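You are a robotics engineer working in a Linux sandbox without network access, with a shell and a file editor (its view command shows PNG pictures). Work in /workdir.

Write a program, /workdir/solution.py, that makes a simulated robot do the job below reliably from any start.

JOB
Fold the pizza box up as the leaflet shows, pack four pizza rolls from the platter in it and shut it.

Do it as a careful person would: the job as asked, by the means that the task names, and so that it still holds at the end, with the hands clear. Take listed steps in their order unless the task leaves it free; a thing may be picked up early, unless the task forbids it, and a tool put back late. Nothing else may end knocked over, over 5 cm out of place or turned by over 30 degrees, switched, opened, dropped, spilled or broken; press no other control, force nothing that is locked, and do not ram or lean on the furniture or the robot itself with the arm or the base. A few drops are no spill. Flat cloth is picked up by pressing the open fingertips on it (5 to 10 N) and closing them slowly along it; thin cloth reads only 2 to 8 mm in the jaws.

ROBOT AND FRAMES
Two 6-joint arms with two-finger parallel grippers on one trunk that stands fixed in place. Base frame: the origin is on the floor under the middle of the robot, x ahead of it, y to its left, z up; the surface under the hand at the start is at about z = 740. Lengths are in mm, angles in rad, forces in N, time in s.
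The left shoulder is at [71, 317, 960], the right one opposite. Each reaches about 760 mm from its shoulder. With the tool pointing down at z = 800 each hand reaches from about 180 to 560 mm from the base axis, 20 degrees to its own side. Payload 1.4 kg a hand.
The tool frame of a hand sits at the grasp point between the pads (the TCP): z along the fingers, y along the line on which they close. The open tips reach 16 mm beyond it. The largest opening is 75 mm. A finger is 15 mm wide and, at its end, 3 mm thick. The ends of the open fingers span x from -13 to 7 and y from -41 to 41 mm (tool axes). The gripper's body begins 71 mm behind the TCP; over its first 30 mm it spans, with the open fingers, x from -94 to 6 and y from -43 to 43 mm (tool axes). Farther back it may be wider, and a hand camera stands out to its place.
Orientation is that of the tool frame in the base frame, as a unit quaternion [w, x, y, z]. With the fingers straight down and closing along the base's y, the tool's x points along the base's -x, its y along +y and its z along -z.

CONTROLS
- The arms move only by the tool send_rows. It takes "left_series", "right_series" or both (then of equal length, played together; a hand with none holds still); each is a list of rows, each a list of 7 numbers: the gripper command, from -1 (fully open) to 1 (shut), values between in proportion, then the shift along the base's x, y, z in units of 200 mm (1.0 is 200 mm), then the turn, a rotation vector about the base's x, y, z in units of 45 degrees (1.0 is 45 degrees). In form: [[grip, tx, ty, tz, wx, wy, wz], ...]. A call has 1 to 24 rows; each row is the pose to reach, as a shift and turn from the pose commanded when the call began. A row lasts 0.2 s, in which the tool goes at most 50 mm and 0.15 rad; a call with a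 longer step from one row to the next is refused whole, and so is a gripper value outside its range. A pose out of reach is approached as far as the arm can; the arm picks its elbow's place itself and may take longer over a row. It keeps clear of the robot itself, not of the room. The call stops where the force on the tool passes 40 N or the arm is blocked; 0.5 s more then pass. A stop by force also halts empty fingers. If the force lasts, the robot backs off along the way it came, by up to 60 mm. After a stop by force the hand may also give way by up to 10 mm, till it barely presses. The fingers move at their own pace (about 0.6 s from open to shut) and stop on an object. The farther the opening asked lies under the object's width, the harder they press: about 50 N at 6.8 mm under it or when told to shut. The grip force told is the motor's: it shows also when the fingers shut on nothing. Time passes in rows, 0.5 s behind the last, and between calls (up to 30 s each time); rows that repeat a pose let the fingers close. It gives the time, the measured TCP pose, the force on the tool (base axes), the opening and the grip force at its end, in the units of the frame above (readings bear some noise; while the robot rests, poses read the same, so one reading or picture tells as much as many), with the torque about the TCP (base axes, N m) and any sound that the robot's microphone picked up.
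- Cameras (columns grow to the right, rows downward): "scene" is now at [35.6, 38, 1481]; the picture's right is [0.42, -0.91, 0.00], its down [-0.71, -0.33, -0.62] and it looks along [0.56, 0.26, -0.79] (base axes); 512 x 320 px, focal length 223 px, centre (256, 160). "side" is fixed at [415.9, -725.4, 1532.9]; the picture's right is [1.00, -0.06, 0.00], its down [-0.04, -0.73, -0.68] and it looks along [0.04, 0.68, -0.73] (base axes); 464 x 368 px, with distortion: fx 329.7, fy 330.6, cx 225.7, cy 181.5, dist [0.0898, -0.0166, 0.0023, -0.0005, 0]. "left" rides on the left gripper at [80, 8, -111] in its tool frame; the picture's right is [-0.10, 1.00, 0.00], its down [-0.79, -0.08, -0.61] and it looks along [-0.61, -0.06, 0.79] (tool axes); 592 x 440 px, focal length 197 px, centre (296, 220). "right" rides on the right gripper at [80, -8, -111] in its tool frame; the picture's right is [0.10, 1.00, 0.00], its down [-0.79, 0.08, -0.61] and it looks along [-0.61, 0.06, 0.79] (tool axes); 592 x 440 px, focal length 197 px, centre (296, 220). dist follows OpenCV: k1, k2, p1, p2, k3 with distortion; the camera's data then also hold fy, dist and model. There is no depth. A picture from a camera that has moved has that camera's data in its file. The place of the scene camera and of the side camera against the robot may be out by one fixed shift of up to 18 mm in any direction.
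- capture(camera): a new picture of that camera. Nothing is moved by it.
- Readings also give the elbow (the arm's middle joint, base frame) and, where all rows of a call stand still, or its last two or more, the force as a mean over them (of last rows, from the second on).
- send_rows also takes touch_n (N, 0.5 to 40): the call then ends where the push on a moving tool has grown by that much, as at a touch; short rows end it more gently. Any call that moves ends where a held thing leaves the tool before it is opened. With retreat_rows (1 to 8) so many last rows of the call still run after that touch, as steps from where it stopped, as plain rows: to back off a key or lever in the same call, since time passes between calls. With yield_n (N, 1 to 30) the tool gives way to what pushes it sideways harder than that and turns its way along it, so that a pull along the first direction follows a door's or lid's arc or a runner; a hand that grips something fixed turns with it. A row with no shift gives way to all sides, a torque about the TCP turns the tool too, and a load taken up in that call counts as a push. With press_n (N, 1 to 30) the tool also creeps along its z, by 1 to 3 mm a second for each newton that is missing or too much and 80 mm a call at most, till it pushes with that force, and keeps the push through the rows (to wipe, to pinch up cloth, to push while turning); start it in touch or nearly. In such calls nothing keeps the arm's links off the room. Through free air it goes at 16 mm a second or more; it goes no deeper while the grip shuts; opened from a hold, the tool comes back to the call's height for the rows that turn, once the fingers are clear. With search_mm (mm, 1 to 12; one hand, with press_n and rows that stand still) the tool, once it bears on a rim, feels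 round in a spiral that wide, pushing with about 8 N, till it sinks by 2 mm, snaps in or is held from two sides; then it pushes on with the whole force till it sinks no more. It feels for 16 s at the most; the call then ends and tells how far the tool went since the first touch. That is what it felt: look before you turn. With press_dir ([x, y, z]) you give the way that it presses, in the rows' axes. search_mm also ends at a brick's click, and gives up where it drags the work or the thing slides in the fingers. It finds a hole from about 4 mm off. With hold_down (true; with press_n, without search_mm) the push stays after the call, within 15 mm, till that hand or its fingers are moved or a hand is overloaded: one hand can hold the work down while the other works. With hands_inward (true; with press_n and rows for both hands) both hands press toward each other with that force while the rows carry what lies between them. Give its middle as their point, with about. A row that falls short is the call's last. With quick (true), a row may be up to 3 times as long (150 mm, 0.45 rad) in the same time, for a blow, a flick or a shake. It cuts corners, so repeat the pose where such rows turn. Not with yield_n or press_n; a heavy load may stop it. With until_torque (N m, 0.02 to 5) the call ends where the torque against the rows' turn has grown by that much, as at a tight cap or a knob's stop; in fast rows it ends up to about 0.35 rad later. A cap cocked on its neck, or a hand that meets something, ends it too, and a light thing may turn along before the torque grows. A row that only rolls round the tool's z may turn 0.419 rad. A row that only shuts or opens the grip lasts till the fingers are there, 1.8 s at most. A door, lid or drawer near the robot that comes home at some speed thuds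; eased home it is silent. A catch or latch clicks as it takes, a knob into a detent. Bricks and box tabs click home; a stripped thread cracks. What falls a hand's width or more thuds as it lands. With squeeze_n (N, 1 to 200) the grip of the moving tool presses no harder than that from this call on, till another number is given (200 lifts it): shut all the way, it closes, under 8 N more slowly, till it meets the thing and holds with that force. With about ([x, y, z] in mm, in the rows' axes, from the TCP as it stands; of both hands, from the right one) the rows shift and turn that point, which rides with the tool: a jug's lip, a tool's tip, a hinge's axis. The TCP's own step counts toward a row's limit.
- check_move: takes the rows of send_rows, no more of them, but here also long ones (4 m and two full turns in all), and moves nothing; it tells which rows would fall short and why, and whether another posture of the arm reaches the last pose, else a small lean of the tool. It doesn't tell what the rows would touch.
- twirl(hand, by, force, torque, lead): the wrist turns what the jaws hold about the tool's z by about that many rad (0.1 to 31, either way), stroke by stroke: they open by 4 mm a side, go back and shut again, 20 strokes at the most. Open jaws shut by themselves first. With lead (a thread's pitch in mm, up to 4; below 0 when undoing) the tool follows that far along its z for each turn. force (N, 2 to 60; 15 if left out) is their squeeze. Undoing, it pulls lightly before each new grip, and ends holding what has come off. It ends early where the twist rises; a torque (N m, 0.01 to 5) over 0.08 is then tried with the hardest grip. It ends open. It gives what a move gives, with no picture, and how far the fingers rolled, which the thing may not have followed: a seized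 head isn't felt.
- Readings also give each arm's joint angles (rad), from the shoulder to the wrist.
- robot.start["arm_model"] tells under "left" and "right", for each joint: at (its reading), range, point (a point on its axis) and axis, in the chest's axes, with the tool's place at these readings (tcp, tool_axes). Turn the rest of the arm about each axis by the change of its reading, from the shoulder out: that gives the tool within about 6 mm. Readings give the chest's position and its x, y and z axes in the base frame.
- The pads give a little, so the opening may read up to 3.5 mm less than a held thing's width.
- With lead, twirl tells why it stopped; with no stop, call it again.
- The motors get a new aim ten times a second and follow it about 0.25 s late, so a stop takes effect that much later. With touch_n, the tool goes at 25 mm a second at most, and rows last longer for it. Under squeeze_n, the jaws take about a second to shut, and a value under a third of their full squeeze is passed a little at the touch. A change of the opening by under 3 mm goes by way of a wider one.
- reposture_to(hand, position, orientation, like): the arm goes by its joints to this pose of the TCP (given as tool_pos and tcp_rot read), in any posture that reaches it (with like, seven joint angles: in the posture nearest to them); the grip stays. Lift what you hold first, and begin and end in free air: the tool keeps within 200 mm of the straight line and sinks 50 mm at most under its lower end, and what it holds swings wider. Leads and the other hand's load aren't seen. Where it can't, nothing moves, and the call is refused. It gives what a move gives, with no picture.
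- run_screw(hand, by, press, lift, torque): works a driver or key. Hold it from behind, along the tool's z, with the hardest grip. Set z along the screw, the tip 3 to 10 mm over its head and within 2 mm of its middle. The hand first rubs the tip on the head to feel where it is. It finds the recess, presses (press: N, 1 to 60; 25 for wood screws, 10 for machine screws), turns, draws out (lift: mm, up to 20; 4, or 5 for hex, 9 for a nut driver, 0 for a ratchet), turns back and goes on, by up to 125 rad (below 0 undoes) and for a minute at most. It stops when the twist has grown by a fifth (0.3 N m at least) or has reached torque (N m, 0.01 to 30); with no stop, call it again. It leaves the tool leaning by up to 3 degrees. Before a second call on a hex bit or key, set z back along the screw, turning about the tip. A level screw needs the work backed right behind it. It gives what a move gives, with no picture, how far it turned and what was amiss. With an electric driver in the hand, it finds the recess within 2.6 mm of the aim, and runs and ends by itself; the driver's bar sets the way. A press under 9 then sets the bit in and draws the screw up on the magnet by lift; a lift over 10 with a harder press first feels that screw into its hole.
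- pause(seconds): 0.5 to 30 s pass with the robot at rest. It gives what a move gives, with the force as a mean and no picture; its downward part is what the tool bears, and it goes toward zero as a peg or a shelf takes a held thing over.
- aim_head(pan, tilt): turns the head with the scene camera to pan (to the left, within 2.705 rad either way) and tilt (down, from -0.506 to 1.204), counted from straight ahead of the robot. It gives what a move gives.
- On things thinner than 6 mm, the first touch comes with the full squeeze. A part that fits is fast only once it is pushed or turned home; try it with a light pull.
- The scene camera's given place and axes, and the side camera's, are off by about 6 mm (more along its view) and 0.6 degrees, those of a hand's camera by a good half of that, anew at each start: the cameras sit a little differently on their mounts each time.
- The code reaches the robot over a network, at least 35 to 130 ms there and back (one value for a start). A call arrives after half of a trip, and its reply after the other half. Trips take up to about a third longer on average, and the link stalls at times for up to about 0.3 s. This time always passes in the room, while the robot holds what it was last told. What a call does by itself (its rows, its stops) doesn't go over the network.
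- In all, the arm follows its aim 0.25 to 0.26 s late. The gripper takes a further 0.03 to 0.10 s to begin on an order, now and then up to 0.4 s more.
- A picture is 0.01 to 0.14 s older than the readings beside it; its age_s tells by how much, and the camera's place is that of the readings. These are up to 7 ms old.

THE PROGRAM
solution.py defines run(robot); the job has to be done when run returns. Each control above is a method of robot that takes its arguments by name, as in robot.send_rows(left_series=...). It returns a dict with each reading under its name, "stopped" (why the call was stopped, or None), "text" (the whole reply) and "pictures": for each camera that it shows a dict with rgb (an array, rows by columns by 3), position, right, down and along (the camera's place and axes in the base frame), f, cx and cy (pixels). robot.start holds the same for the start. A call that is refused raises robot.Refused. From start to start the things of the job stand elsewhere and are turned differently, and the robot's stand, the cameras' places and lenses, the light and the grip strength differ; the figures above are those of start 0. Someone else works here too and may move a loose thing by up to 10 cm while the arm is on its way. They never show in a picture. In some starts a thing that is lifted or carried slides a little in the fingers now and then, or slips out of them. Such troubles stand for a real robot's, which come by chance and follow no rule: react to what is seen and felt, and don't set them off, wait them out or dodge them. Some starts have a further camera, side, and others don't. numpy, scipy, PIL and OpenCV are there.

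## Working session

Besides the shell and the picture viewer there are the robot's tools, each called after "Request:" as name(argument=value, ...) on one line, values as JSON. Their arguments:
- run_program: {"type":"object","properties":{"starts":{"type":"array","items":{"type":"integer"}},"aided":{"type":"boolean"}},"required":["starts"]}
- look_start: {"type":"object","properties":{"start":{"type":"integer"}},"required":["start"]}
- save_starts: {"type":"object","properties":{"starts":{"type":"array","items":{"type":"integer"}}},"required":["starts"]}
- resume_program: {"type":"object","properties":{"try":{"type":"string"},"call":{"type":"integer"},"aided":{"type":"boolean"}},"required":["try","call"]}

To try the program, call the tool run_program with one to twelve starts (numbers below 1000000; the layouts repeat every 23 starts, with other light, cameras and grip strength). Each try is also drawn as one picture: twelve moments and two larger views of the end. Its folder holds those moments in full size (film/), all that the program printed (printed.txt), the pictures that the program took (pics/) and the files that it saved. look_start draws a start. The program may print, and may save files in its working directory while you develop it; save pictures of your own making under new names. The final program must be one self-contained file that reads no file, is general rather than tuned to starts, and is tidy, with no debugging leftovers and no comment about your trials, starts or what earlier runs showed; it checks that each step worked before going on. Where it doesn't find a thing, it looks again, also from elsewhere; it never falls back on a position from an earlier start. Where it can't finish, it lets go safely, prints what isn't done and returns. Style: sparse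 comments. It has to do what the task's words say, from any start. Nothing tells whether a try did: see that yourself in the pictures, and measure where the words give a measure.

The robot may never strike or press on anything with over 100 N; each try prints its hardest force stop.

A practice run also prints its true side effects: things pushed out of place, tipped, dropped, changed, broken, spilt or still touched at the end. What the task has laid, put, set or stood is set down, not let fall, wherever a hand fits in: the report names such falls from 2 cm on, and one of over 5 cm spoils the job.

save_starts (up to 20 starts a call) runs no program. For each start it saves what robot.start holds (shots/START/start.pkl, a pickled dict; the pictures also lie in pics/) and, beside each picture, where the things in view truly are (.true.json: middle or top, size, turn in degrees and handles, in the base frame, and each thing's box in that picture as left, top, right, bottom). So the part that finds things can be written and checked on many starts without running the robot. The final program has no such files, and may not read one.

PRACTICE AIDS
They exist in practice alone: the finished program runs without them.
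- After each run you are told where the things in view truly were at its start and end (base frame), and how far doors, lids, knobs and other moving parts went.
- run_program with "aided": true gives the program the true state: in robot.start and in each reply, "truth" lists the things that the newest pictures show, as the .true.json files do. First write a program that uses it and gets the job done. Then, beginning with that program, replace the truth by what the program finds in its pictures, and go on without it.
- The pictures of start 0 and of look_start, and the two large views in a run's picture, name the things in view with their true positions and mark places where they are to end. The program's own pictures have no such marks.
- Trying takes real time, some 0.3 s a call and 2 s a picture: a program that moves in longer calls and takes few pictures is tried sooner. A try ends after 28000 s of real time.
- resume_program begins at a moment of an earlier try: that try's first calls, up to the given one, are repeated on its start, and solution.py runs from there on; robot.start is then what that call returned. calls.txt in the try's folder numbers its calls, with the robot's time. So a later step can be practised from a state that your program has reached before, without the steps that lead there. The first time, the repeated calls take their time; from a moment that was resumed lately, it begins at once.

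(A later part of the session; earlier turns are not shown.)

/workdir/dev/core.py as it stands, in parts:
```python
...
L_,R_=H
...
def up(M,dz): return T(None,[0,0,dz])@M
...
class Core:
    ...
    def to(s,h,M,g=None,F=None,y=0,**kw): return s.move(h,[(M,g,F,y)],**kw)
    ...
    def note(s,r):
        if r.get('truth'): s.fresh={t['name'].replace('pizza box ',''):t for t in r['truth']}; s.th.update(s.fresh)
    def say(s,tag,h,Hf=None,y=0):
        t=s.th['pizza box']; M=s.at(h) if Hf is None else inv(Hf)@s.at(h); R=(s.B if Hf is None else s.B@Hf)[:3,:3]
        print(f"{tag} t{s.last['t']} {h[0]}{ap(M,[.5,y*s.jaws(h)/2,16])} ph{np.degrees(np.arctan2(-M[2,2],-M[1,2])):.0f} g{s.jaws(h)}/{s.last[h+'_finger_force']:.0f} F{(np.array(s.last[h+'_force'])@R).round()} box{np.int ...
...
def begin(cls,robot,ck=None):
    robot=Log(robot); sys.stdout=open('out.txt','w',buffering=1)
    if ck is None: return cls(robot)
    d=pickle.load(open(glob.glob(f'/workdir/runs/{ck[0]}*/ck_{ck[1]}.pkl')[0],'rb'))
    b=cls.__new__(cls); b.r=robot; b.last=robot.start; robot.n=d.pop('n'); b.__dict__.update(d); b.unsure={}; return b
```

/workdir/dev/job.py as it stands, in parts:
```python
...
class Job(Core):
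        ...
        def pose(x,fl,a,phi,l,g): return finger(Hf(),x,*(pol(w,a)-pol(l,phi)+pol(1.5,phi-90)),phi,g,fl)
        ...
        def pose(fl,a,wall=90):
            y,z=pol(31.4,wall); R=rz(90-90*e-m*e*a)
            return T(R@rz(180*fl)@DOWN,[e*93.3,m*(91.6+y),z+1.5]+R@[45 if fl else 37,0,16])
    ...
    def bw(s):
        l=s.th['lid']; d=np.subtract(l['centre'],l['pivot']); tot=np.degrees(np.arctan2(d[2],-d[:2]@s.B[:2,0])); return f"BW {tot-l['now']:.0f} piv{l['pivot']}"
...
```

Request:
resume_program(try="054_start58", call=394, aided=true)

```text
start 58: the program ran to its end; ended at 643 s after 50 calls; force stops 0; side effects: none; picture: runs/056_start58/film.png
truly, at the start (base frame, mm): pizza box middle [390.0, -195.0, 741.0], turned -178.0 degrees; pizza roll middle [379.0, 193.0, 754.0], turned -41.0 degrees; pizza box inside top [390.0, -197.0, 743.0], turned -178.0 degrees; pizza roll middle [506.0, 207.0, 754.0], turned -161.0 degrees; pizza roll middle [441.0, 264.0, 754.0], turned 119.0 degrees; pizza roll middle [444.0, 136.0, 754.0], turned 39.0 degrees; pizza box right front ear middle [270.0, -76.0, 741.0], turned to -0.0 degrees (shut 90.0, open 0.0); pizza box right side middle [274.0, -199.0, 741.0], turned to 0.0 degrees (shut 90.0, open 0.0); pizza box front wall middle [386.0, -74.0, 741.0], turned to -0.0 degrees (shut 90.0, open 0.0); pizza box wall top middle [385.0, -47.0, 741.0], turned to -0.0 degrees (shut 90.0, open 0.0); pizza box inner wall middle [384.0, -20.0, 741.0], turned to 0.0 degrees (shut 90.0, open 0.0); platter middle [443.0, 200.0, 745.0], turned -41.0 degrees; pizza box right back ear middle [278.0, -319.0, 741.0], turned to 0.0 degrees (shut 90.0, open 0.0); pizza box left front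 ear middle [501.0, -69.0, 741.0], turned to -0.0 degrees (shut 90.0, open 0.0); pizza box back wall middle [394.0, -316.0, 741.0], turned to -0.0 degrees (shut 90.0, open 0.0); pizza box left side middle [505.0, -192.0, 741.0], turned to 0.0 degrees (shut 90.0, open 0.0)
truly, at the end (base frame, mm): pizza box middle [363.0, -131.0, 741.0], turned 179.0 degrees; pizza roll middle [379.0, 193.0, 754.0], turned -41.0 degrees; pizza box inside top [363.0, -132.0, 743.0], turned 179.0 degrees; pizza roll middle [506.0, 207.0, 754.0], turned -161.0 degrees; pizza roll middle [441.0, 264.0, 754.0], turned 119.0 degrees; pizza roll middle [444.0, 136.0, 754.0], turned 39.0 degrees; pizza box wall top middle [364.0, -37.0, 790.0], turned to 75.6 degrees (shut 90.0, open 0.0); pizza box lid middle [363.0, -158.0, 841.0], turned to 63.2 degrees (shut 90.0, open 0.0); pizza box inner wall middle [364.0, -41.0, 768.0], turned to 103.3 degrees (shut 90.0, open 0.0); pizza box front wall middle [364.0, -34.0, 766.0], turned to 89.6 degrees (shut 90.0, open 0.0); pizza box lid flap middle [364.0, -72.0, 875.0], turned to 93.3 degrees (shut 90.0, open 0.0); pizza box right front ear middle [301.0, -37.0, 766.0], turned to 89.6 degrees (shut 90.0, open 0.0); pizza box left lid wing middle [451.0, -145.0, 827.0], turned to 86.3 degrees (shut 90.0, open 0.0); pizza box right lid wing middle [276.0, -144.0, 827.0], turned to 90.9 degrees (shut 90.0, open 0.0); pizza box right side middle [271.0, -130.0, 766.0], turned to 88.9 degrees (shut 90.0, open 0.0); pizza box left side middle [455.0, -132.0, 766.0], turned to 88.5 degrees (shut 90.0, open 0.0)
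truly, parts that move: pizza box right front ear turns from 90 (shut) to 0 (open) degrees: -0 at the start, -0 to 89.8 on the way, 89.6 at the end; pizza box right side turns from 90 (shut) to 0 (open) degrees: 0 at the start, 0 to 89.5 on the way, 88.9 at the end; pizza box front wall turns from 90 (shut) to 0 (open) degrees: -0 at the start, -0 to 90.3 on the way, 89.6 at the end; pizza box wall top turns from 90 (shut) to 0 (open) degrees: -0 at the start, -0 to 76.8 on the way, 75.6 at the end; pizza box inner wall turns from 90 (shut) to 0 (open) degrees: 0 at the start, 0 to 104 on the way, 103.3 at the end; pizza box right back ear turns from 90 (shut) to 0 (open) degrees: 0 at the start, 0 to 87.9 on the way, 87.9 at the end; pizza box left front ear turns from 90 (shut) to 0 (open) degrees: -0 at the start, -0 to -0 on the way, -0 at the end; pizza box back wall turns from 90 (shut) to 0 (open) degrees: -0 at the start, -0 to 90.5 on the way, 84.4 at the end
```

```bash
cd /workdir; dev/o - 40; ls $(ls -d runs/* | tail -1)/pics | grep png
```

```text
shut (1, 15) (0, 0, -15)
[18.  4.] BW 25 piv[360.0, -303.0, 761.0] t595.4 r[ -6.2 196.2  73. ] ph45 g0.0/39 F[-2.  2. -1.] box[ 361 -162  741],-1,0 FL=93 nW=91 fW=85
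[36.  4.] BW 37 piv[360.0, -297.0, 770.0] t597.2 r[ -4.2 163.8 127.4] ph45 g0.0/39 F[-0.  2. -2.] box[ 361 -162  741],-1,0 FL=93 LID=4 nW=91 fW=85
[53.  4.] BW 50 piv[360.0, -290.0, 778.0] t599.0 r[ -4.9 114.7 165.8] ph45 g0.0/39 F[-1.  2. -1.] box[ 361 -162  741],-1,0 FL=93 LID=7 nW=91 fW=85
[71.  4.] BW 65 piv[360.0, -279.0, 785.0] t600.6 r[ -5.6  58.  180.2] ph45 g0.0/40 F[-2.  4. -0.] box[ 361 -162  741],-1,0 FL=93 LID=10 fW=85 nW=91
[88.  4.] BW 83 piv[360.0, -264.0, 789.0] t602.4 r[ -5.3  -1.  178.2] ph45 g0.0/39 F[-6.  3.  1.] box[ 361 -162  741],-1,0 LID=10 FL=93 fW=85 nW=91
[88 15] BW 90 piv[360.0, -258.0, 789.0] t603.6 r[ -4.7 -24.3 172.6] ph48 g0.0/40 F[-3.  2.  1.] box[ 361 -162  741],-1,0 LID=11 FL=93 fW=85 nW=91
[88 25] BW 90 piv[360.0, -258.0, 789.0] t604.5 r[ -4.5 -43.3 166.3] ph51 g0.0/39 F[2. 4. 3.] box[ 361 -162  741],-1,0 LID=20 FL=94 fW=84 nW=91
[88 35] BW 90 piv[360.0, -258.0, 789.0] t605.5 r[ -4.5 -64.4 156. ] ph54 g0.0/39 F[-2.  3.  5.] box[ 361 -162  741],-1,0 LID=31 FL=102 fW=84 nW=91
MARK half 413
open BW 90 piv[360.0, -258.0, 789.0] t606.9 l[93.  -5.7 21.6] ph75 g29.6/0 F[ 2.  1. -0.] box[ 361 -162  741],-1,0 LID=31 FL=103 fW=84 nW=91
up BW 91 piv[360.0, -252.0, 789.0] t608.0 l[94.1 -4.5 63. ] ph76 g29.6/0 F[ 2.  3. -1.] box[ 362 -155  741],-1,0 LID=28 FL=94 fW=84 nW=91
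free BW 90 piv[361.0, -236.0, 789.0] t609.7 l[117.   -6.5  69.2] ph73 g0.0/40 F[-2. -1.  2.] box[ 362 -140  741],-1,0 LID=23 FL=94 fW=84 nW=91 BW=90
horn t610.5 l[85.3 -4.8 56.5] ph73 g0.0/40 F[4. 4. 1.] box[ 362 -137  741],-1,0 LID=22 FL=94 fW=84 nW=91
45 BW 90 piv[362.0, -229.0, 789.0] t611.5 r[ -6.4 -81.8 142.9] ph57 g0.0/39 F[3. 2. 0.] box[ 363 -133  741],-1,0 LID=30 FL=94 fW=84 nW=91
55 BW 90 piv[362.0, -229.0, 789.0] t612.5 r[ -6.4 -97.8 127.3] ph60 g0.0/39 F[-1.  1.  3.] box[ 363 -133  741],-1,0 LID=42 FL=94 fW=84 nW=91
62 BW 90 piv[362.0, -229.0, 789.0] t613.5 r[  -6.  -105.3  114.1] ph62 g0.0/39 F[ 5. -0.  2.] box[ 363 -133  741],-1,0 LID=50 FL=94 fW=86 nW=91
69 BW 90 piv[362.0, -229.0, 789.0] t615.3 r[  -6.2 -113.4   98.6] ph63 g0.0/39 F[2. 2. 5.] box[ 363 -133  741],-1,0 LID=60 FL=107 fW=86 nW=91 BW=90
75 BW 90 piv[362.0, -229.0, 789.0] t616.2 r[  -6.1 -117.7   88.9] ph65 g0.0/39 F[-0.  1.  4.] box[ 363 -133  741],-1,0 LID=66 FL=119 fW=87 nW=91 BW=90
80 BW 90 piv[362.0, -229.0, 789.0] t617.9 r[  -6.3 -120.2   80.7] ph66 g0.0/39 F[3. 2. 8.] box[ 363 -133  741],-1,0 LID=71 FL=118 fW=87 nW=91 BW=90
84 BW 90 piv[362.0, -229.0, 789.0] t619.6 r[  -7.3 -121.7   72.9] ph67 g0.0/39 F[-1.  3.  8.] box[ 363 -133  741],-1,0 FL=115 LID=77 fW=87 nW=91 BW=90
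out BW 90 piv[362.0, -229.0, 789.0] t620.7 l[124.2  -3.2  64.2] ph73 g0.0/40 F[-4. -5. -2.] box[ 363 -133  741],-1,0 LID=79 FL=96 fW=87 nW=91 BW=90
88 BW 90 piv[361.0, -230.0, 789.0] t622.4 r[  -4.9 -121.9   55.9] ph69 g0.0/39 F[-1. -1. -1.] box[ 362 -134  741],-1,0 LID=88 FL=93 fW=88 nW=91 BW=90
92 BW 90 piv[361.0, -230.0, 789.0] t623.2 r[  -4.4 -122.5   53.7] ph70 g0.0/40 F[1. 1. 2.] box[ 362 -134  741],-1,0 LID=89 FL=93 fW=88 nW=91 BW=90
95 BW -270 piv[361.0, -230.0, 789.0] t624.8 r[  -4.8 -122.2   48.5] ph69 g0.0/39 F[-1.  1. 10.] box[ 362 -134  741],-1,0 LID=92 FL=93 fW=88 BW=90 nW=91
MARK down 436
off5 BW 88 piv[362.0, -231.0, 789.0] t627.8 r[25.9 -7.9 64. ] ph74 g0.0/39 F[ 1. -1. -1.] box[ 363 -133  741],-1,0 LID=86 FL=93 fW=88 nW=91 BW=88
off10 BW 87 piv[362.0, -232.0, 789.0] t628.6 r[25.6 -8.5 68.9] ph74 g0.0/40 F[ 0.  1. -2.] box[ 363 -133  741],-1,0 LID=84 FL=93 fW=88 nW=91 BW=87
off20 BW 86 piv[362.0, -233.0, 789.0] t629.6 r[26.1 -9.3 79.4] ph74 g0.0/39 F[ 0.  1. -1.] box[ 363 -133  741],-1,0 LID=79 FL=93 fW=87 nW=91 BW=86
off40 BW 84 piv[362.0, -232.0, 789.0] t630.8 r[ 26.1 -10.8 100.1] ph74 g0.0/39 F[ 2. -6. -2.] box[ 363 -131  741],-1,0 LID=70 FL=93 fW=87 nW=91 BW=84
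off70 BW 84 piv[362.0, -233.0, 789.0] t632.2 r[ 25.7  -9.7 128.9] ph74 g0.0/39 F[ 0. -1. -1.] box[ 363 -131  741],-1,0 LID=67 FL=93 fW=87 nW=91
later BW 82 piv[362.0, -234.0, 789.0] t642.9 r[ 25.6  -9.8 129.3] ph74 g0.0/39 F[ 1. -0. -2.] box[ 363 -131  741],-1,0 LID=63 FL=93 fW=86 nW=91
450_right.png
455_left.png
480_left.png
486_left.png
493_left.png
500_left.png
```

```bash
cd /workdir; cat > dev/exp.py <<'E'
from job import *
def run(robot):
    s=begin(Job,robot,('056','down')); o=s.o; pose=s.lidtip
    for k in range(6): s.last=s.r.pause(seconds=30); s.note(s.last); s.say(f'hold {s.bw()}',R_)
    for dz in(5,10,20,40,70): s.to(R_,up(pose(*o,88,90),dz),step=10); s.say(f'off{dz} {s.bw()}',R_)
    for t in(2,5,10,20,30,30): s.last=s.r.pause(seconds=t); s.note(s.last); s.say(f'later {s.bw()}',R_)
E
```

```text
(no output)
```

Request:
resume_program(try="056_start58", call=436, aided=true)

```text
start 58: the program ran to its end; ended at 915 s after 17 calls; force stops 0; side effects: none; picture: runs/057_start58/film.png
truly, at the start (base frame, mm): pizza box middle [390.0, -195.0, 741.0], turned -178.0 degrees; pizza roll middle [379.0, 193.0, 754.0], turned -41.0 degrees; pizza box inside top [390.0, -197.0, 743.0], turned -178.0 degrees; pizza roll middle [506.0, 207.0, 754.0], turned -161.0 degrees; pizza roll middle [441.0, 264.0, 754.0], turned 119.0 degrees; pizza roll middle [444.0, 136.0, 754.0], turned 39.0 degrees; pizza box right front ear middle [270.0, -76.0, 741.0], turned to -0.0 degrees (shut 90.0, open 0.0); pizza box right side middle [274.0, -199.0, 741.0], turned to 0.0 degrees (shut 90.0, open 0.0); pizza box front wall middle [386.0, -74.0, 741.0], turned to -0.0 degrees (shut 90.0, open 0.0); pizza box wall top middle [385.0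, -47.0, 741.0], turned to -0.0 degrees (shut 90.0, open 0.0); pizza box inner wall middle [384.0, -20.0, 741.0], turned to 0.0 degrees (shut 90.0, open 0.0); platter middle [443.0, 200.0, 745.0], turned -41.0 degrees; pizza box right back ear middle [278.0, -319.0, 741.0], turned to 0.0 degrees (shut 90.0, open 0.0); pizza box left front ear middle [501.0, -69.0, 741.0], turned to -0.0 degrees (shut 90.0, open 0.0); pizza box back wall middle [394.0, -316.0, 741.0], turned to -0.0 degrees (shut 90.0, open 0.0); pizza box left side middle [505.0, -192.0, 741.0], turned to 0.0 degrees (shut 90.0, open 0.0)
truly, at the end (base frame, mm): pizza box middle [367.0, -129.0, 741.0], turned -180.0 degrees; pizza roll middle [379.0, 193.0, 754.0], turned -41.0 degrees; pizza box inside top [367.0, -131.0, 743.0], turned -180.0 degrees; pizza roll middle [506.0, 207.0, 754.0], turned -161.0 degrees; pizza roll middle [441.0, 264.0, 754.0], turned 119.0 degrees; pizza roll middle [444.0, 136.0, 754.0], turned 39.0 degrees; pizza box wall top middle [366.0, -35.0, 790.0], turned to 75.7 degrees (shut 90.0, open 0.0); pizza box lid middle [367.0, -154.0, 838.0], turned to 64.8 degrees (shut 90.0, open 0.0); pizza box inner wall middle [366.0, -39.0, 768.0], turned to 103.2 degrees (shut 90.0, open 0.0); pizza box front wall middle [366.0, -32.0, 766.0], turned to 89.6 degrees (shut 90.0, open 0.0); pizza box lid flap middle [366.0, -67.0, 869.0], turned to 93.3 degrees (shut 90.0, open 0.0); pizza box right front ear middle [303.0, -36.0, 766.0], turned to 89.6 degrees (shut 90.0, open 0.0); pizza box left lid wing middle [455.0, -141.0, 824.0], turned to 86.4 degrees (shut 90.0, open 0.0); pizza box right lid wing middle [280.0, -141.0, 824.0], turned to 90.8 degrees (shut 90.0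, open 0.0); pizza box right side middle [275.0, -129.0, 766.0], turned to 89.0 degrees (shut 90.0, open 0.0); pizza box left side middle [459.0, -129.0, 766.0], turned to 88.6 degrees (shut 90.0, open 0.0)
truly, parts that move: pizza box right front ear turns from 90 (shut) to 0 (open) degrees: -0 at the start, -0 to 89.8 on the way, 89.6 at the end; pizza box right side turns from 90 (shut) to 0 (open) degrees: 0 at the start, 0 to 89.5 on the way, 89 at the end; pizza box front wall turns from 90 (shut) to 0 (open) degrees: -0 at the start, -0 to 90.3 on the way, 89.6 at the end; pizza box wall top turns from 90 (shut) to 0 (open) degrees: -0 at the start, -0 to 76.8 on the way, 75.7 at the end; pizza box inner wall turns from 90 (shut) to 0 (open) degrees: 0 at the start, 0 to 104 on the way, 103.2 at the end; pizza box right back ear turns from 90 (shut) to 0 (open) degrees: 0 at the start, 0 to 87.9 on the way, 87.9 at the end; pizza box left front ear turns from 90 (shut) to 0 (open) degrees: -0 at the start, -0 to -0 on the way, -0 at the end; pizza box back wall turns from 90 (shut) to 0 (open) degrees: -0 at the start, -0 to 90.5 on the way, 84.3 at the end
```

```bash
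cd /workdir; dev/o - 40
```

```text
hold BW -270 piv[362.0, -229.0, 789.0] t655.4 r[26.5 -5.3 50. ] ph74 g0.0/39 F[-3.  1.  9.] box[ 363 -133  741],0,0 LID=92 FL=93 fW=88 BW=90 nW=91
hold BW -270 piv[363.0, -229.0, 789.0] t686.0 r[26.9 -6.  50. ] ph74 g0.0/39 F[-2.  2.  9.] box[ 363 -133  741],0,0 LID=92 FL=93 fW=88 BW=90 nW=91
hold BW -270 piv[364.0, -229.0, 789.0] t716.6 r[27.4 -6.5 50.1] ph74 g0.0/39 F[-2.  2.  9.] box[ 364 -132  741],0,0 LID=92 FL=93 fW=88 BW=90 nW=91
hold BW -270 piv[365.0, -228.0, 789.0] t747.1 r[27.7 -7.  50.3] ph74 g0.0/39 F[-0.  1.  7.] box[ 365 -132  741],0,0 LID=92 FL=93 fW=88 BW=90 nW=91
hold BW -270 piv[365.0, -228.0, 789.0] t777.7 r[28.  -7.5 50.3] ph74 g0.0/40 F[-2.  1.  7.] box[ 365 -132  741],0,0 LID=92 FL=93 fW=88 BW=90 nW=91
hold BW -270 piv[366.0, -228.0, 789.0] t808.3 r[28.3 -7.9 50.1] ph74 g0.0/39 F[-2.  1.  8.] box[ 365 -131  741],0,0 LID=92 FL=93 fW=88 BW=90 nW=91
off5 BW 87 piv[367.0, -230.0, 789.0] t809.7 r[27.4 -8.3 65.5] ph74 g0.0/39 F[-1. -0. -1.] box[ 366 -131  741],0,0 LID=86 FL=93 fW=88 nW=91 BW=87
off10 BW 86 piv[367.0, -230.0, 789.0] t810.5 r[26.9 -9.  69.3] ph74 g0.0/40 F[-1.  0. -1.] box[ 366 -131  741],0,0 LID=84 FL=93 fW=88 nW=91 BW=87
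off20 BW 86 piv[367.0, -230.0, 789.0] t811.5 r[26.6 -8.8 79.5] ph74 g0.0/39 F[-1.  3. -2.] box[ 366 -130  741],0,0 FL=93 LID=79 fW=87 nW=91 BW=86
off40 BW 84 piv[367.0, -230.0, 789.0] t812.6 r[26.3 -8.8 99.8] ph74 g0.0/40 F[ 0. -1. -1.] box[ 367 -129  741],0,0 LID=70 FL=93 fW=87 nW=91 BW=84
off70 BW 84 piv[367.0, -231.0, 789.0] t814.0 r[ 27.2 -10.1 129.7] ph74 g0.0/39 F[-0. -0. -2.] box[ 367 -129  741],0,0 FL=93 LID=68 fW=87 nW=91
later BW 83 piv[367.0, -231.0, 789.0] t816.6 r[ 27.2 -10.1 129.7] ph74 g0.0/39 F[ 1.  0. -1.] box[ 367 -129  741],0,0 LID=65 FL=93 fW=86 nW=91
later BW 83 piv[367.0, -231.0, 789.0] t822.2 r[ 27.2 -10.3 129.9] ph74 g0.0/40 F[-0.  1. -1.] box[ 367 -129  741],0,0 LID=65 FL=93 fW=86 nW=91
later BW 83 piv[367.0, -231.0, 789.0] t832.8 r[ 27.3 -10.5 130.2] ph74 g0.0/39 F[-0. -1. -0.] box[ 367 -129  741],0,0 LID=65 FL=93 fW=86 nW=91
later BW 83 piv[367.0, -231.0, 789.0] t853.4 r[ 27.2 -10.8 130.5] ph74 g0.0/39 F[-1. -1.  0.] box[ 367 -129  741],0,0 LID=65 FL=93 fW=86 nW=91
later BW 83 piv[367.0, -231.0, 789.0] t883.9 r[ 27.3 -11.  131. ] ph74 g0.0/39 F[-0. -1. -1.] box[ 367 -129  741],0,0 LID=65 FL=93 fW=86 nW=91
later BW 83 piv[367.0, -231.0, 789.0] t914.5 r[ 27.6 -11.2 131.3] ph74 g0.0/38 F[ 0.  0. -0.] box[ 367 -129  741],0,0 LID=65 FL=93 fW=86 nW=91
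```

```bash
cd /workdir; for r in 052 054; do echo == $r; dev/o $r 70 | cut -c1-170; done; cat shots/0/pics/000_scene.true.json | head -c 900; ls shots/0/pics
```

```text
== 052
   > 289.5 ['stopped in row 2 (left hand): the held thing left the tool; the commanded pose is now the measured one']
shut t289.5 l[ 5.4 -7.9 18.1] ph89 g12.6/3 F[-0.  1.  1.] box[ 384 -197  743],2,1 IW=106 FW=90 WT=69 nFE=90 fFE=90 nS=88 fS=88
shut t291.1 l[ 4.8 -6.6 18.1] ph89 g8.9/32 F[-2.  2. -0.] box[ 384 -197  743],2,1 IW=109 FW=90 WT=71 nFE=90 fFE=90 nS=88 fS=88
roll4 t291.9 l[ 4.8 -7.2 17.5] ph92 g8.9/32 F[-5.  7.  2.] box[ 385 -197  743],1,1 IW=107 FW=90 WT=73 nFE=90 fFE=90 nS=88 fS=88
roll8 t293.2 l[  3.9 -10.5  15.9] ph95 g9.6/33 F[ 3. -2.  3.] box[ 383 -200  742],1,0 IW=105 FW=90 WT=75 nFE=90 fFE=90 nS=88 fS=89
roll12 t294.5 l[  5.  -11.2  14.6] ph98 g11.5/34 F[-1.  5.  6.] box[ 384 -202  741],0,0 IW=103 FW=90 WT=77 nFE=90 fFE=90 nS=88 fS=89
REACH left -0.08
roll16 t295.8 l[  2.6 -10.   14.3] ph99 g12.2/34 F[2. 2. 9.] box[ 383 -201  742],0,0 IW=103 FW=90 WT=78 nFE=90 fFE=90 nS=88 fS=89
   > 296.7 ['stopped in row 2 (left hand): the force on the tool passed its limit at 40 N (the readings are from after the stop); the commanded pose is now the mea']
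open t296.7 l[ 3.3 -7.7 11.2] ph99 g35.1/0 F[-2.  2.  0.] box[ 383 -201  742],1,0 FW=90 IW=102 WT=77 nFE=90 fFE=90 nS=88 fS=89
up t297.7 l[ 3.4 -2.6 76.3] ph91 g35.1/0 F[ 1. -2.  0.] box[ 383 -201  743],1,1 WT=77 IW=102 FW=90 nS=88 nFE=90 fFE=90 fS=89
  look 35 l [67, 66, 63, 77] (106, 0.86, 4.9) hand [10.6 -1.5  0.1] box [16.9 -6.8 -0.2] nBE:84/71 
end t300.8 r[-68.   99.4  80.6] ph88 g30.0/0 F[-0. -1. -2.] box[ 383 -201  741],1,0 WT=77 IW=102 FW=90 nFE=90 fFE=90 nS=88 fS=89
  look 36 r [116, 113, 105] (134, 0.8, 2.1) hand [2.  0.7 0.7] box [-0.5 -0.4 -0.1] nBE:64/72 
MARK seat 217
shifted t321.7 r[29.2 49.7 26.3] ph89 g2.2/52 F[-1.  2.  1.] box[ 426 -192  742],-1,0 nS=89
pinch fW (-10, 0) N21 sq13 phi86 a0.1 86.7 [-21.9   1.3] g67.7/0 F[ 3. 20.] | 87.2 [-16.3   0.3] g55.1/15 F[ 5. 20.] | g35.9 a7.3 => 7.3
  choose 0.3 right (-10, 0) 0.09 9
pinch fW (-10, 0) N21 sq13 phi85.2 a7.3 85.6 [-22.2   1.4] g67.7/0 F[-6. 21.] | 87.1 [-12.6  -0.6] g52.9/6 F[ 0. 20.] | g36.3 a24.4 => 19.9
  look 42 r [69] (92, 0.78, 6.9) hand [ 1.3 -0.6  0.9] box [-3.1  0.9 -2.3] fW:20/20 nBE:65/72 
crimp fW (-40, 0, 84, 147) l 13 g 30
shut t367.5 r[-41.1   8.6  28.5] ph82 g2.2/52 F[-0. -4. 11.] box[ 423 -189  742],-4,0 fW=79
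held t374.9 r[-39.1 -17.7  19.2] ph149 g1.9/52 F[-0.  0.  2.] box[ 429 -192  741],-3,0 fW=149
pinch nW (-10, 1) N21 sq13 phi86 a0.5 86.3 [-19.6   3.5] g67.0/0 F[-1. 22.] | 87.6 [-10.8   1.5] g55.1/6 F[ 0. 23.] | g39.2 a36.5 => 17.4
crimp nW (20, 1, 75, 120) l 11 g 21
shut t401.9 r[18.  10.8 17.2] ph70 g6.7/52 F[ 0.  5. 14.] box[ 442 -192  742],-3,0 nW=43
held t409.3 r[ 20.5 -19.6  27.2] ph118 g1.9/51 F[-0. -1.  2.] box[ 439 -192  742],-5,0 nW=117
squeeze nW (-10, 0) d 40 end 18.7
rolled t429.9 r[ -6.7 -43.7   0.2] ph121 g51.4/0 F[ 0.  6. 22.] box[ 434 -190  742],-4,0 nW=95
shut t431.9 r[ -6.2 -44.7  -0.5] ph121 g15.9/0 F[ 0.  5. 19.] box[ 435 -190  742],-4,0 nW=159
held t435.5 r[ -6.  -44.7  -0.5] ph121 g15.9/0 F[ 0.  7. 20.] box[ 435 -190  742],-4,0 nW=159
pinch FL (0, 1) N21 sq13 phi86 a0.4 87.5 [-20.2  -0.2] g66.6/0 F[-2. 21.] | 87.3 [-19.5  -0.2] g58.8/9 F[ 2. 20.] | g43.3 a38.2 => 18.3
crimp FL (0, 1, 84, 134) l 12 g 30
shut t464.2 r[ 0.9  7.3 28.5] ph81 g2.2/52 F[ 1. -2. 11.] box[ 436 -184  742],-5,0 FL=78
held t471.7 r[ -0.9 -19.5  23.6] ph134 g1.9/52 F[ 1. -0.  2.] box[ 436 -189  741],-4,0 FL=134
squeeze FL (0, 1) d 40 end 18.7
rolled t483.7 r[ -0.1 -44.7   1.1] ph119 g45.5/0 F[-0.  3. 21.] box[ 438 -189  742],-5,0 FL=108
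shut t485.5 r[ -0.4 -45.6   0.9] ph120 g15.5/0 F[-2.  5. 22.] box[ 438 -189  741],-5,0 FL=163
held t489.1 r[ -0.3 -45.6   0.8] ph120 g15.5/0 F[ 1.  6. 22.] box[ 438 -189  741],-5,0 FL=163
MARK wings 343
shifted t503.6 r[ 33.2 173.2  24.1] ph88 g2.2/52 F[ 1. -3. -1.] box[ 362 -161  741],0,0 nS=89
MARK placed 354
rear (1, 15, 52) (0, 0, -15)
pitched t524.8 l[95.9 -6.2 25.8] ph75 g8.5/52 F[-5. -5.  0.] box[ 363 -158  751],0,6 FL=93 fW=85 nW=91
under t528.8 r[ -6.6 219.8   6.4] ph53 g0.0/39 F[ 6. -3.  2.] box[ 364 -156  751],0,5 FL=93 nW=91 fW=85
down t529.8 l[94.3 -7.  24.6] ph75 g8.5/52 F[8. 7. 4.] box[ 365 -156  741],0,0 FL=93 LID=3 nW=91 fW=85
[205.  36.] t530.8 r[ -7.1 215.7  30.1] ph54 g0.0/39 F[-6.  8. -3.] box[ 365 -156  741],0,0 FL=93 LID=6 nW=91 fW=85
[193.  70.] t532.0 r[ -8.  205.5  63.1] ph54 g0.0/39 F[-1.  5. -2.] box[ 365 -156  741],0,0 FL=93 LID=11 nW=91 fW=85
[170. 106.] t533.2 r[ -7.9 185.6  99.5] ph55 g0.0/40 F[-3.  8. -0.] box[ 366 -156  741],0,0 FL=93 LID=23 nW=91 fW=85
[138. 138.] t534.4 r[ -7.9 146.6 132.7] ph53 g0.0/40 F[-3.  5.  1.] box[ 366 -155  741],0,0 FL=93 LID=40 fW=85 nW=91
[101. 161.] t535.6 r[ -6.6 106.3 155.5] ph53 g0.0/39 F[-5.  6. -0.] box[ 366 -155  742],0,0 FL=93 LID=54 nW=91 fW=85
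[ 63. 174.] t536.8 r[ -6.6  69.  168.5] ph53 g0.0/40 F[-2.  3.  0.] box[ 366 -155  742],0,0 FL=93 LID=69 nW=91 fW=85
[ 25. 178.] t537.9 r[ -6.3  29.4 175.2] ph53 g0.0/39 F[-3.  3.  0.] box[ 366 -155  741],0,0 FL=93 LID=84 nW=91 fW=85
[ -6. 178.] t539.1 r[ -5.7   0.1 175. ] ph53 g0.0/39 F[-1.  3.  1.] box[ 366 -155  742],0,0 FL=93 LID=91 nW=91 fW=84
[-31. 175.] t540.1 r[-12.3 -11.  175.1] ph55 g0.0/39 F[-1.  8.  4.] box[ 372 -146  741],1,0 FL=93 LID=91 nW=91 fW=84
left t543.7 r[ -4.8 197.7 165.3] ph52 g0.0/39 F[ 5. -5. -1.] box[ 369 -152  741],0,0 FL=93 LID=41 nW=91 fW=84
end t545.5 l[95.  -5.8 69.7] ph76 g29.6/0 F[ 1.  0. -0.] box[ 369 -152  741],0,0 FL=93 LID=41 nW=91 fW=84
  look 60 l [65, 75, 70, 42, 48, 51, -30] (91, 0.52, 0.6) hand [-0.6 -0.6  0.1] box [ 1.6 -1.   0.6] WT:80/76 LID:4/41 nW:96/91 LOST
  look 61 l [86, 87, 100] (187, 0.78, 1.0) hand [-1.4 -2.6  2.6] box [-0.8  1.1  0.7] WT:80/76 nBE:72/90 LID:-3/41 nW:96/91 
MARK rear 385
== 054
  look 59 l [112, 156, 150, 134, 14, 33, -36] (220, 0.66, 1.8) hand [1.1 0.2 1. ] box [ 1.3 -4.8 -0.1]  LOST
  look 61 l [170, 170, 157, 119, 37, 20, -37] (229, 0.69, 0.5) hand [0.4 0.1 0.2] box [-0.7 -1.7  0.4]  
hold t528.7 l[102.5   0.9  44. ] ph90 g0.0/38 F[-1.  1.  3.] box[ 362 -161  742],0,0 WT=77 IW=102
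nBE 0 0 162 t541.4 r[-60.2  79.5  33.5] ph90 g2.2/52 F[ 0. -2.  2.] box[ 361 -161  744],0,2 nBE=160 nS=90
ear nBE 85.0 83.3
MARK ear 380
rock (0, 0, 15)
rock20 t564.0 r[-25.   91.6  51.9] ph89 g2.2/52 F[ 4. -2.  1.] box[ 362 -173  772],0,18 nBE=83 BW=18 fBE=84 nW=91
rock40 t565.4 r[-48.5  90.5  75.9] ph89 g2.2/52 F[ 1. -2.  5.] box[ 363 -190  802],-1,39 nBE=86 BW=39 fBE=84 nW=91
rock60 t566.8 r[-77.4  90.7  90.2] ph88 g2.2/52 F[1. 2. 9.] box[ 363 -216  824],-1,59 nBE=88 BW=59 nW=91 fBE=87
rock60 t568.6 r[-77.2  90.5  90.3] ph88 g2.2/52 F[1. 1. 7.] box[ 363 -216  824],-1,59 nBE=88 BW=59 nW=91 fBE=87
back t572.0 r[-6.7 93.1 24.7] ph89 g2.2/52 F[-3.  2.  1.] box[ 361 -163  742],-1,0 nBE=88 BW=19 fBE=87 nW=91
18.20225064011649 BW 0 piv[361.0, -305.0, 742.0]
MARK rock 394
  look 66 l [153, 141, 132, -6, 31, -2, -49] (190, 0.72, 0.6) hand [ 0.1 -0.6  1. ] box [ 0.2 -0.3 -0. ]  
shut (1, 15) (0, 0)
[18.  4.] BW 26 piv[358.0, -301.0, 762.0] t598.1 r[ -4.7 190.9  73.4] ph45 g0.0/39 F[ 1. -2.  0.] box[ 361 -161  741],-1,0 FL=93 fW=85 nW=91
[36.  4.] BW 37 piv[359.0, -297.0, 776.0] t599.9 r[ -5.5 162.8 125.8] ph45 g0.0/39 F[-4.  5. -2.] box[ 361 -162  745],-1,2 FL=93 LID=3 fW=85 nW=91
[53.  4.] BW 50 piv[359.0, -289.0, 783.0] t601.6 r[ -5.1 115.8 167.8] ph45 g0.0/40 F[-5.  5. -0.] box[ 362 -162  744],-1,2 FL=93 LID=7 nW=91 fW=85
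[71.  4.] BW 63 piv[358.0, -279.0, 834.0] t603.4 r[ -5.4  60.5 195.5] ph45 g0.0/39 F[-3.  3. -0.] box[ 361 -164  766],-1,15 LID=6 FL=93 fW=85 nW=91
[88.  4.] BW 78 piv[360.0, -249.0, 901.0] t605.2 r[ -5.1  -1.4 203.8] ph45 g0.0/40 F[-3.  4.  1.] box[ 362 -159  798],-1,35 LID=4 BW=42 fW=85 nW=91 fBE=87 nBE=88
[88 15] BW 82 piv[361.0, -226.0, 936.0] t606.4 r[ -4.6 -30.3 200.3] ph49 g0.0/39 F[-1.  2.  2.] box[ 362 -153  818],-1,47 BW=36 fBE=87 nBE=88 nW=91 fW=85
[88 25] BW 104 piv[363.0, -202.0, 934.0] t608.4 r[ -6.2 -56.2 193.5] ph52 g0.0/39 F[-2.  2.  2.] box[ 363 -148  816],-1,47 BW=56 fBE=87 nBE=88 nW=91 fW=85
[88 35] BW 138 piv[362.0, -176.0, 919.0] t609.6 r[ -4.4 -82.1 179.5] ph54 g0.0/39 F[-1.  2.  2.] box[ 363 -147  816],-1,48 BW=90 fBE=90 nBE=90 fW=84 nW=91
[88 45] BW 144 piv[369.0, -154.0, 922.0] t611.7 r[ -10.1 -103.2  181.3] ph55 g0.0/39 F[ 4.  8. 12.] box[ 368 -134  817],1,52 BW=91 fBE=112 nBE=112 nW=91 fW=84
[88 55] BW 154 piv[371.0, -121.0, 932.0] t613.7 r[ -13.1 -135.2  187.1] ph52 g0.0/40 F[ 5.  8. 23.] box[ 371 -118  826],2,62 BW=92 nBE=127 fBE=127 nW=91 fW=84
[88 62] BW 161 piv[374.0, -100.0, 937.0] t615.6 r[ -15.7 -156.2  191.2] ph50 g0.0/40 F[10.  9. 29.] box[ 373 -109  832],3,68 BW=92 nBE=148 fBE=147 LID=-8 nW=91 fW=84
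[88 69] BW 170 piv[390.0, -70.0, 943.0] t617.4 r[ -35.8 -184.   192.7] ph46 g0.0/39 F[ 7.  4. 26.] box[388 -98 840],6,78 BW=92 fBE=144 nBE=144 LID=-21 fW=78
   > 618.9 ['stopped in row 2 (right hand): the arm was blocked (hand on something outside); the commanded pose is now the measured one']
[88 75] BW 160 piv[389.0, -75.0, 947.0] t618.9 r[ -84.5 -194.7  209.8] ph42 g0.0/39 F[2. 3. 5.] box[ 393 -103  836],10,79 fBE=93 BW=81 LID=-16 fW=74 nBE=97
   > 622.6 ['stopped in row 13 (right hand): the arm was blocked (hand on something outside); the commanded pose is now the measured one']
[88 81] BW 156 piv[385.0, -58.0, 953.0] t622.6 r[-108.8 -212.5  211.8] ph40 g0.0/40 F[1. 1. 4.] box[393 -96 838],13,87 fBE=92 BW=71 fW=72 LID=-19
[88 86] BW 156 piv[385.0, -58.0, 953.0] t627.4 r[  -0.2 -144.4   54.4] ph71 g0.0/40 F[-3. -2. -1.] box[388 -85 838],19,90 nBE=94 BW=54 fBE=90
[88 90] BW 156 piv[385.0, -58.0, 953.0] t629.0 r[  -2.2 -149.3   47.5] ph71 g0.0/39 F[-5.  0. -2.] box[388 -85 838],19,90 nBE=94 BW=54 fBE=90
[88 93] BW 156 piv[385.0, -58.0, 953.0] t630.7 r[  -1.8 -149.    39.6] ph72 g0.0/39 F[-0. -0.  0.] box[387 -85 838],19,90 nBE=94 BW=54 fBE=90
off BW 142 piv[375.0, -49.0, 963.0] t634.0 r[46.   7.2 89.4] ph79 g0.0/39 F[-1.  5. -1.] box[386 -86 838],18,90 nBE=94 BW=54 fBE=90 LID=-13
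later BW 142 piv[375.0, -49.0, 963.0] t645.5 r[45.9  7.3 89.8] ph79 g0.0/39 F[-0.  0. -0.] box[385 -81 840],18,92 nBE=94 BW=55 fBE=90
{"time_s": 0.0, "things": [{"name": "pizza box", "centre": [451.0, -81.0, 741.0], "size": [183.0, 193.0, 3.0], "yaw": -172.0, "tilt": 0, "foot_top_z": [740.0, 743.0], "box": [305, 192, 365, 246]}, {"name": "pizza roll", "centre": [540.0, 298.0, 754.0], "size": [52.0, 51.0, 20.0], "yaw": 57.0, "tilt": 0, "foot_top_z": [744.0, 763.0], "box": [246, 152, 258, 163]}, {"name": "pizza box inside", "top": [451.0, -82.0, 743.0], "size": [156.0, 156.0], "yaw": -172.0}, {"name": "pizza roll", "centre": [577.0, 384.0, 754.0], "size": [52.0, 51.0, 20.0], "yaw": -143.0, "tilt": 0, "foot_top_z": [744.0, 763.0], "box": [232, 139, 244, 150]}, {"name": "pizza roll", "centre": [461.0, 332.0, 754.0], "size": [52.0, 51.0, 20.0], "yaw": -23.0, "tilt": 0, "foot_top_z": [744.0, 763.0], "box": [229, 162, 242, 174]}, {"name": "pizza roll", "centre": [498.0, 418.0, 754.0], "size": [52.0, 51.0, 20.0], "yaw": 137.0,000_left.json
000_left.png
000_left.true.json
000_right.json
000_right.png
000_right.true.json
000_scene.json
000_scene.png
000_scene.true.json
000_side.json
000_side.png
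000_side.true.json
```

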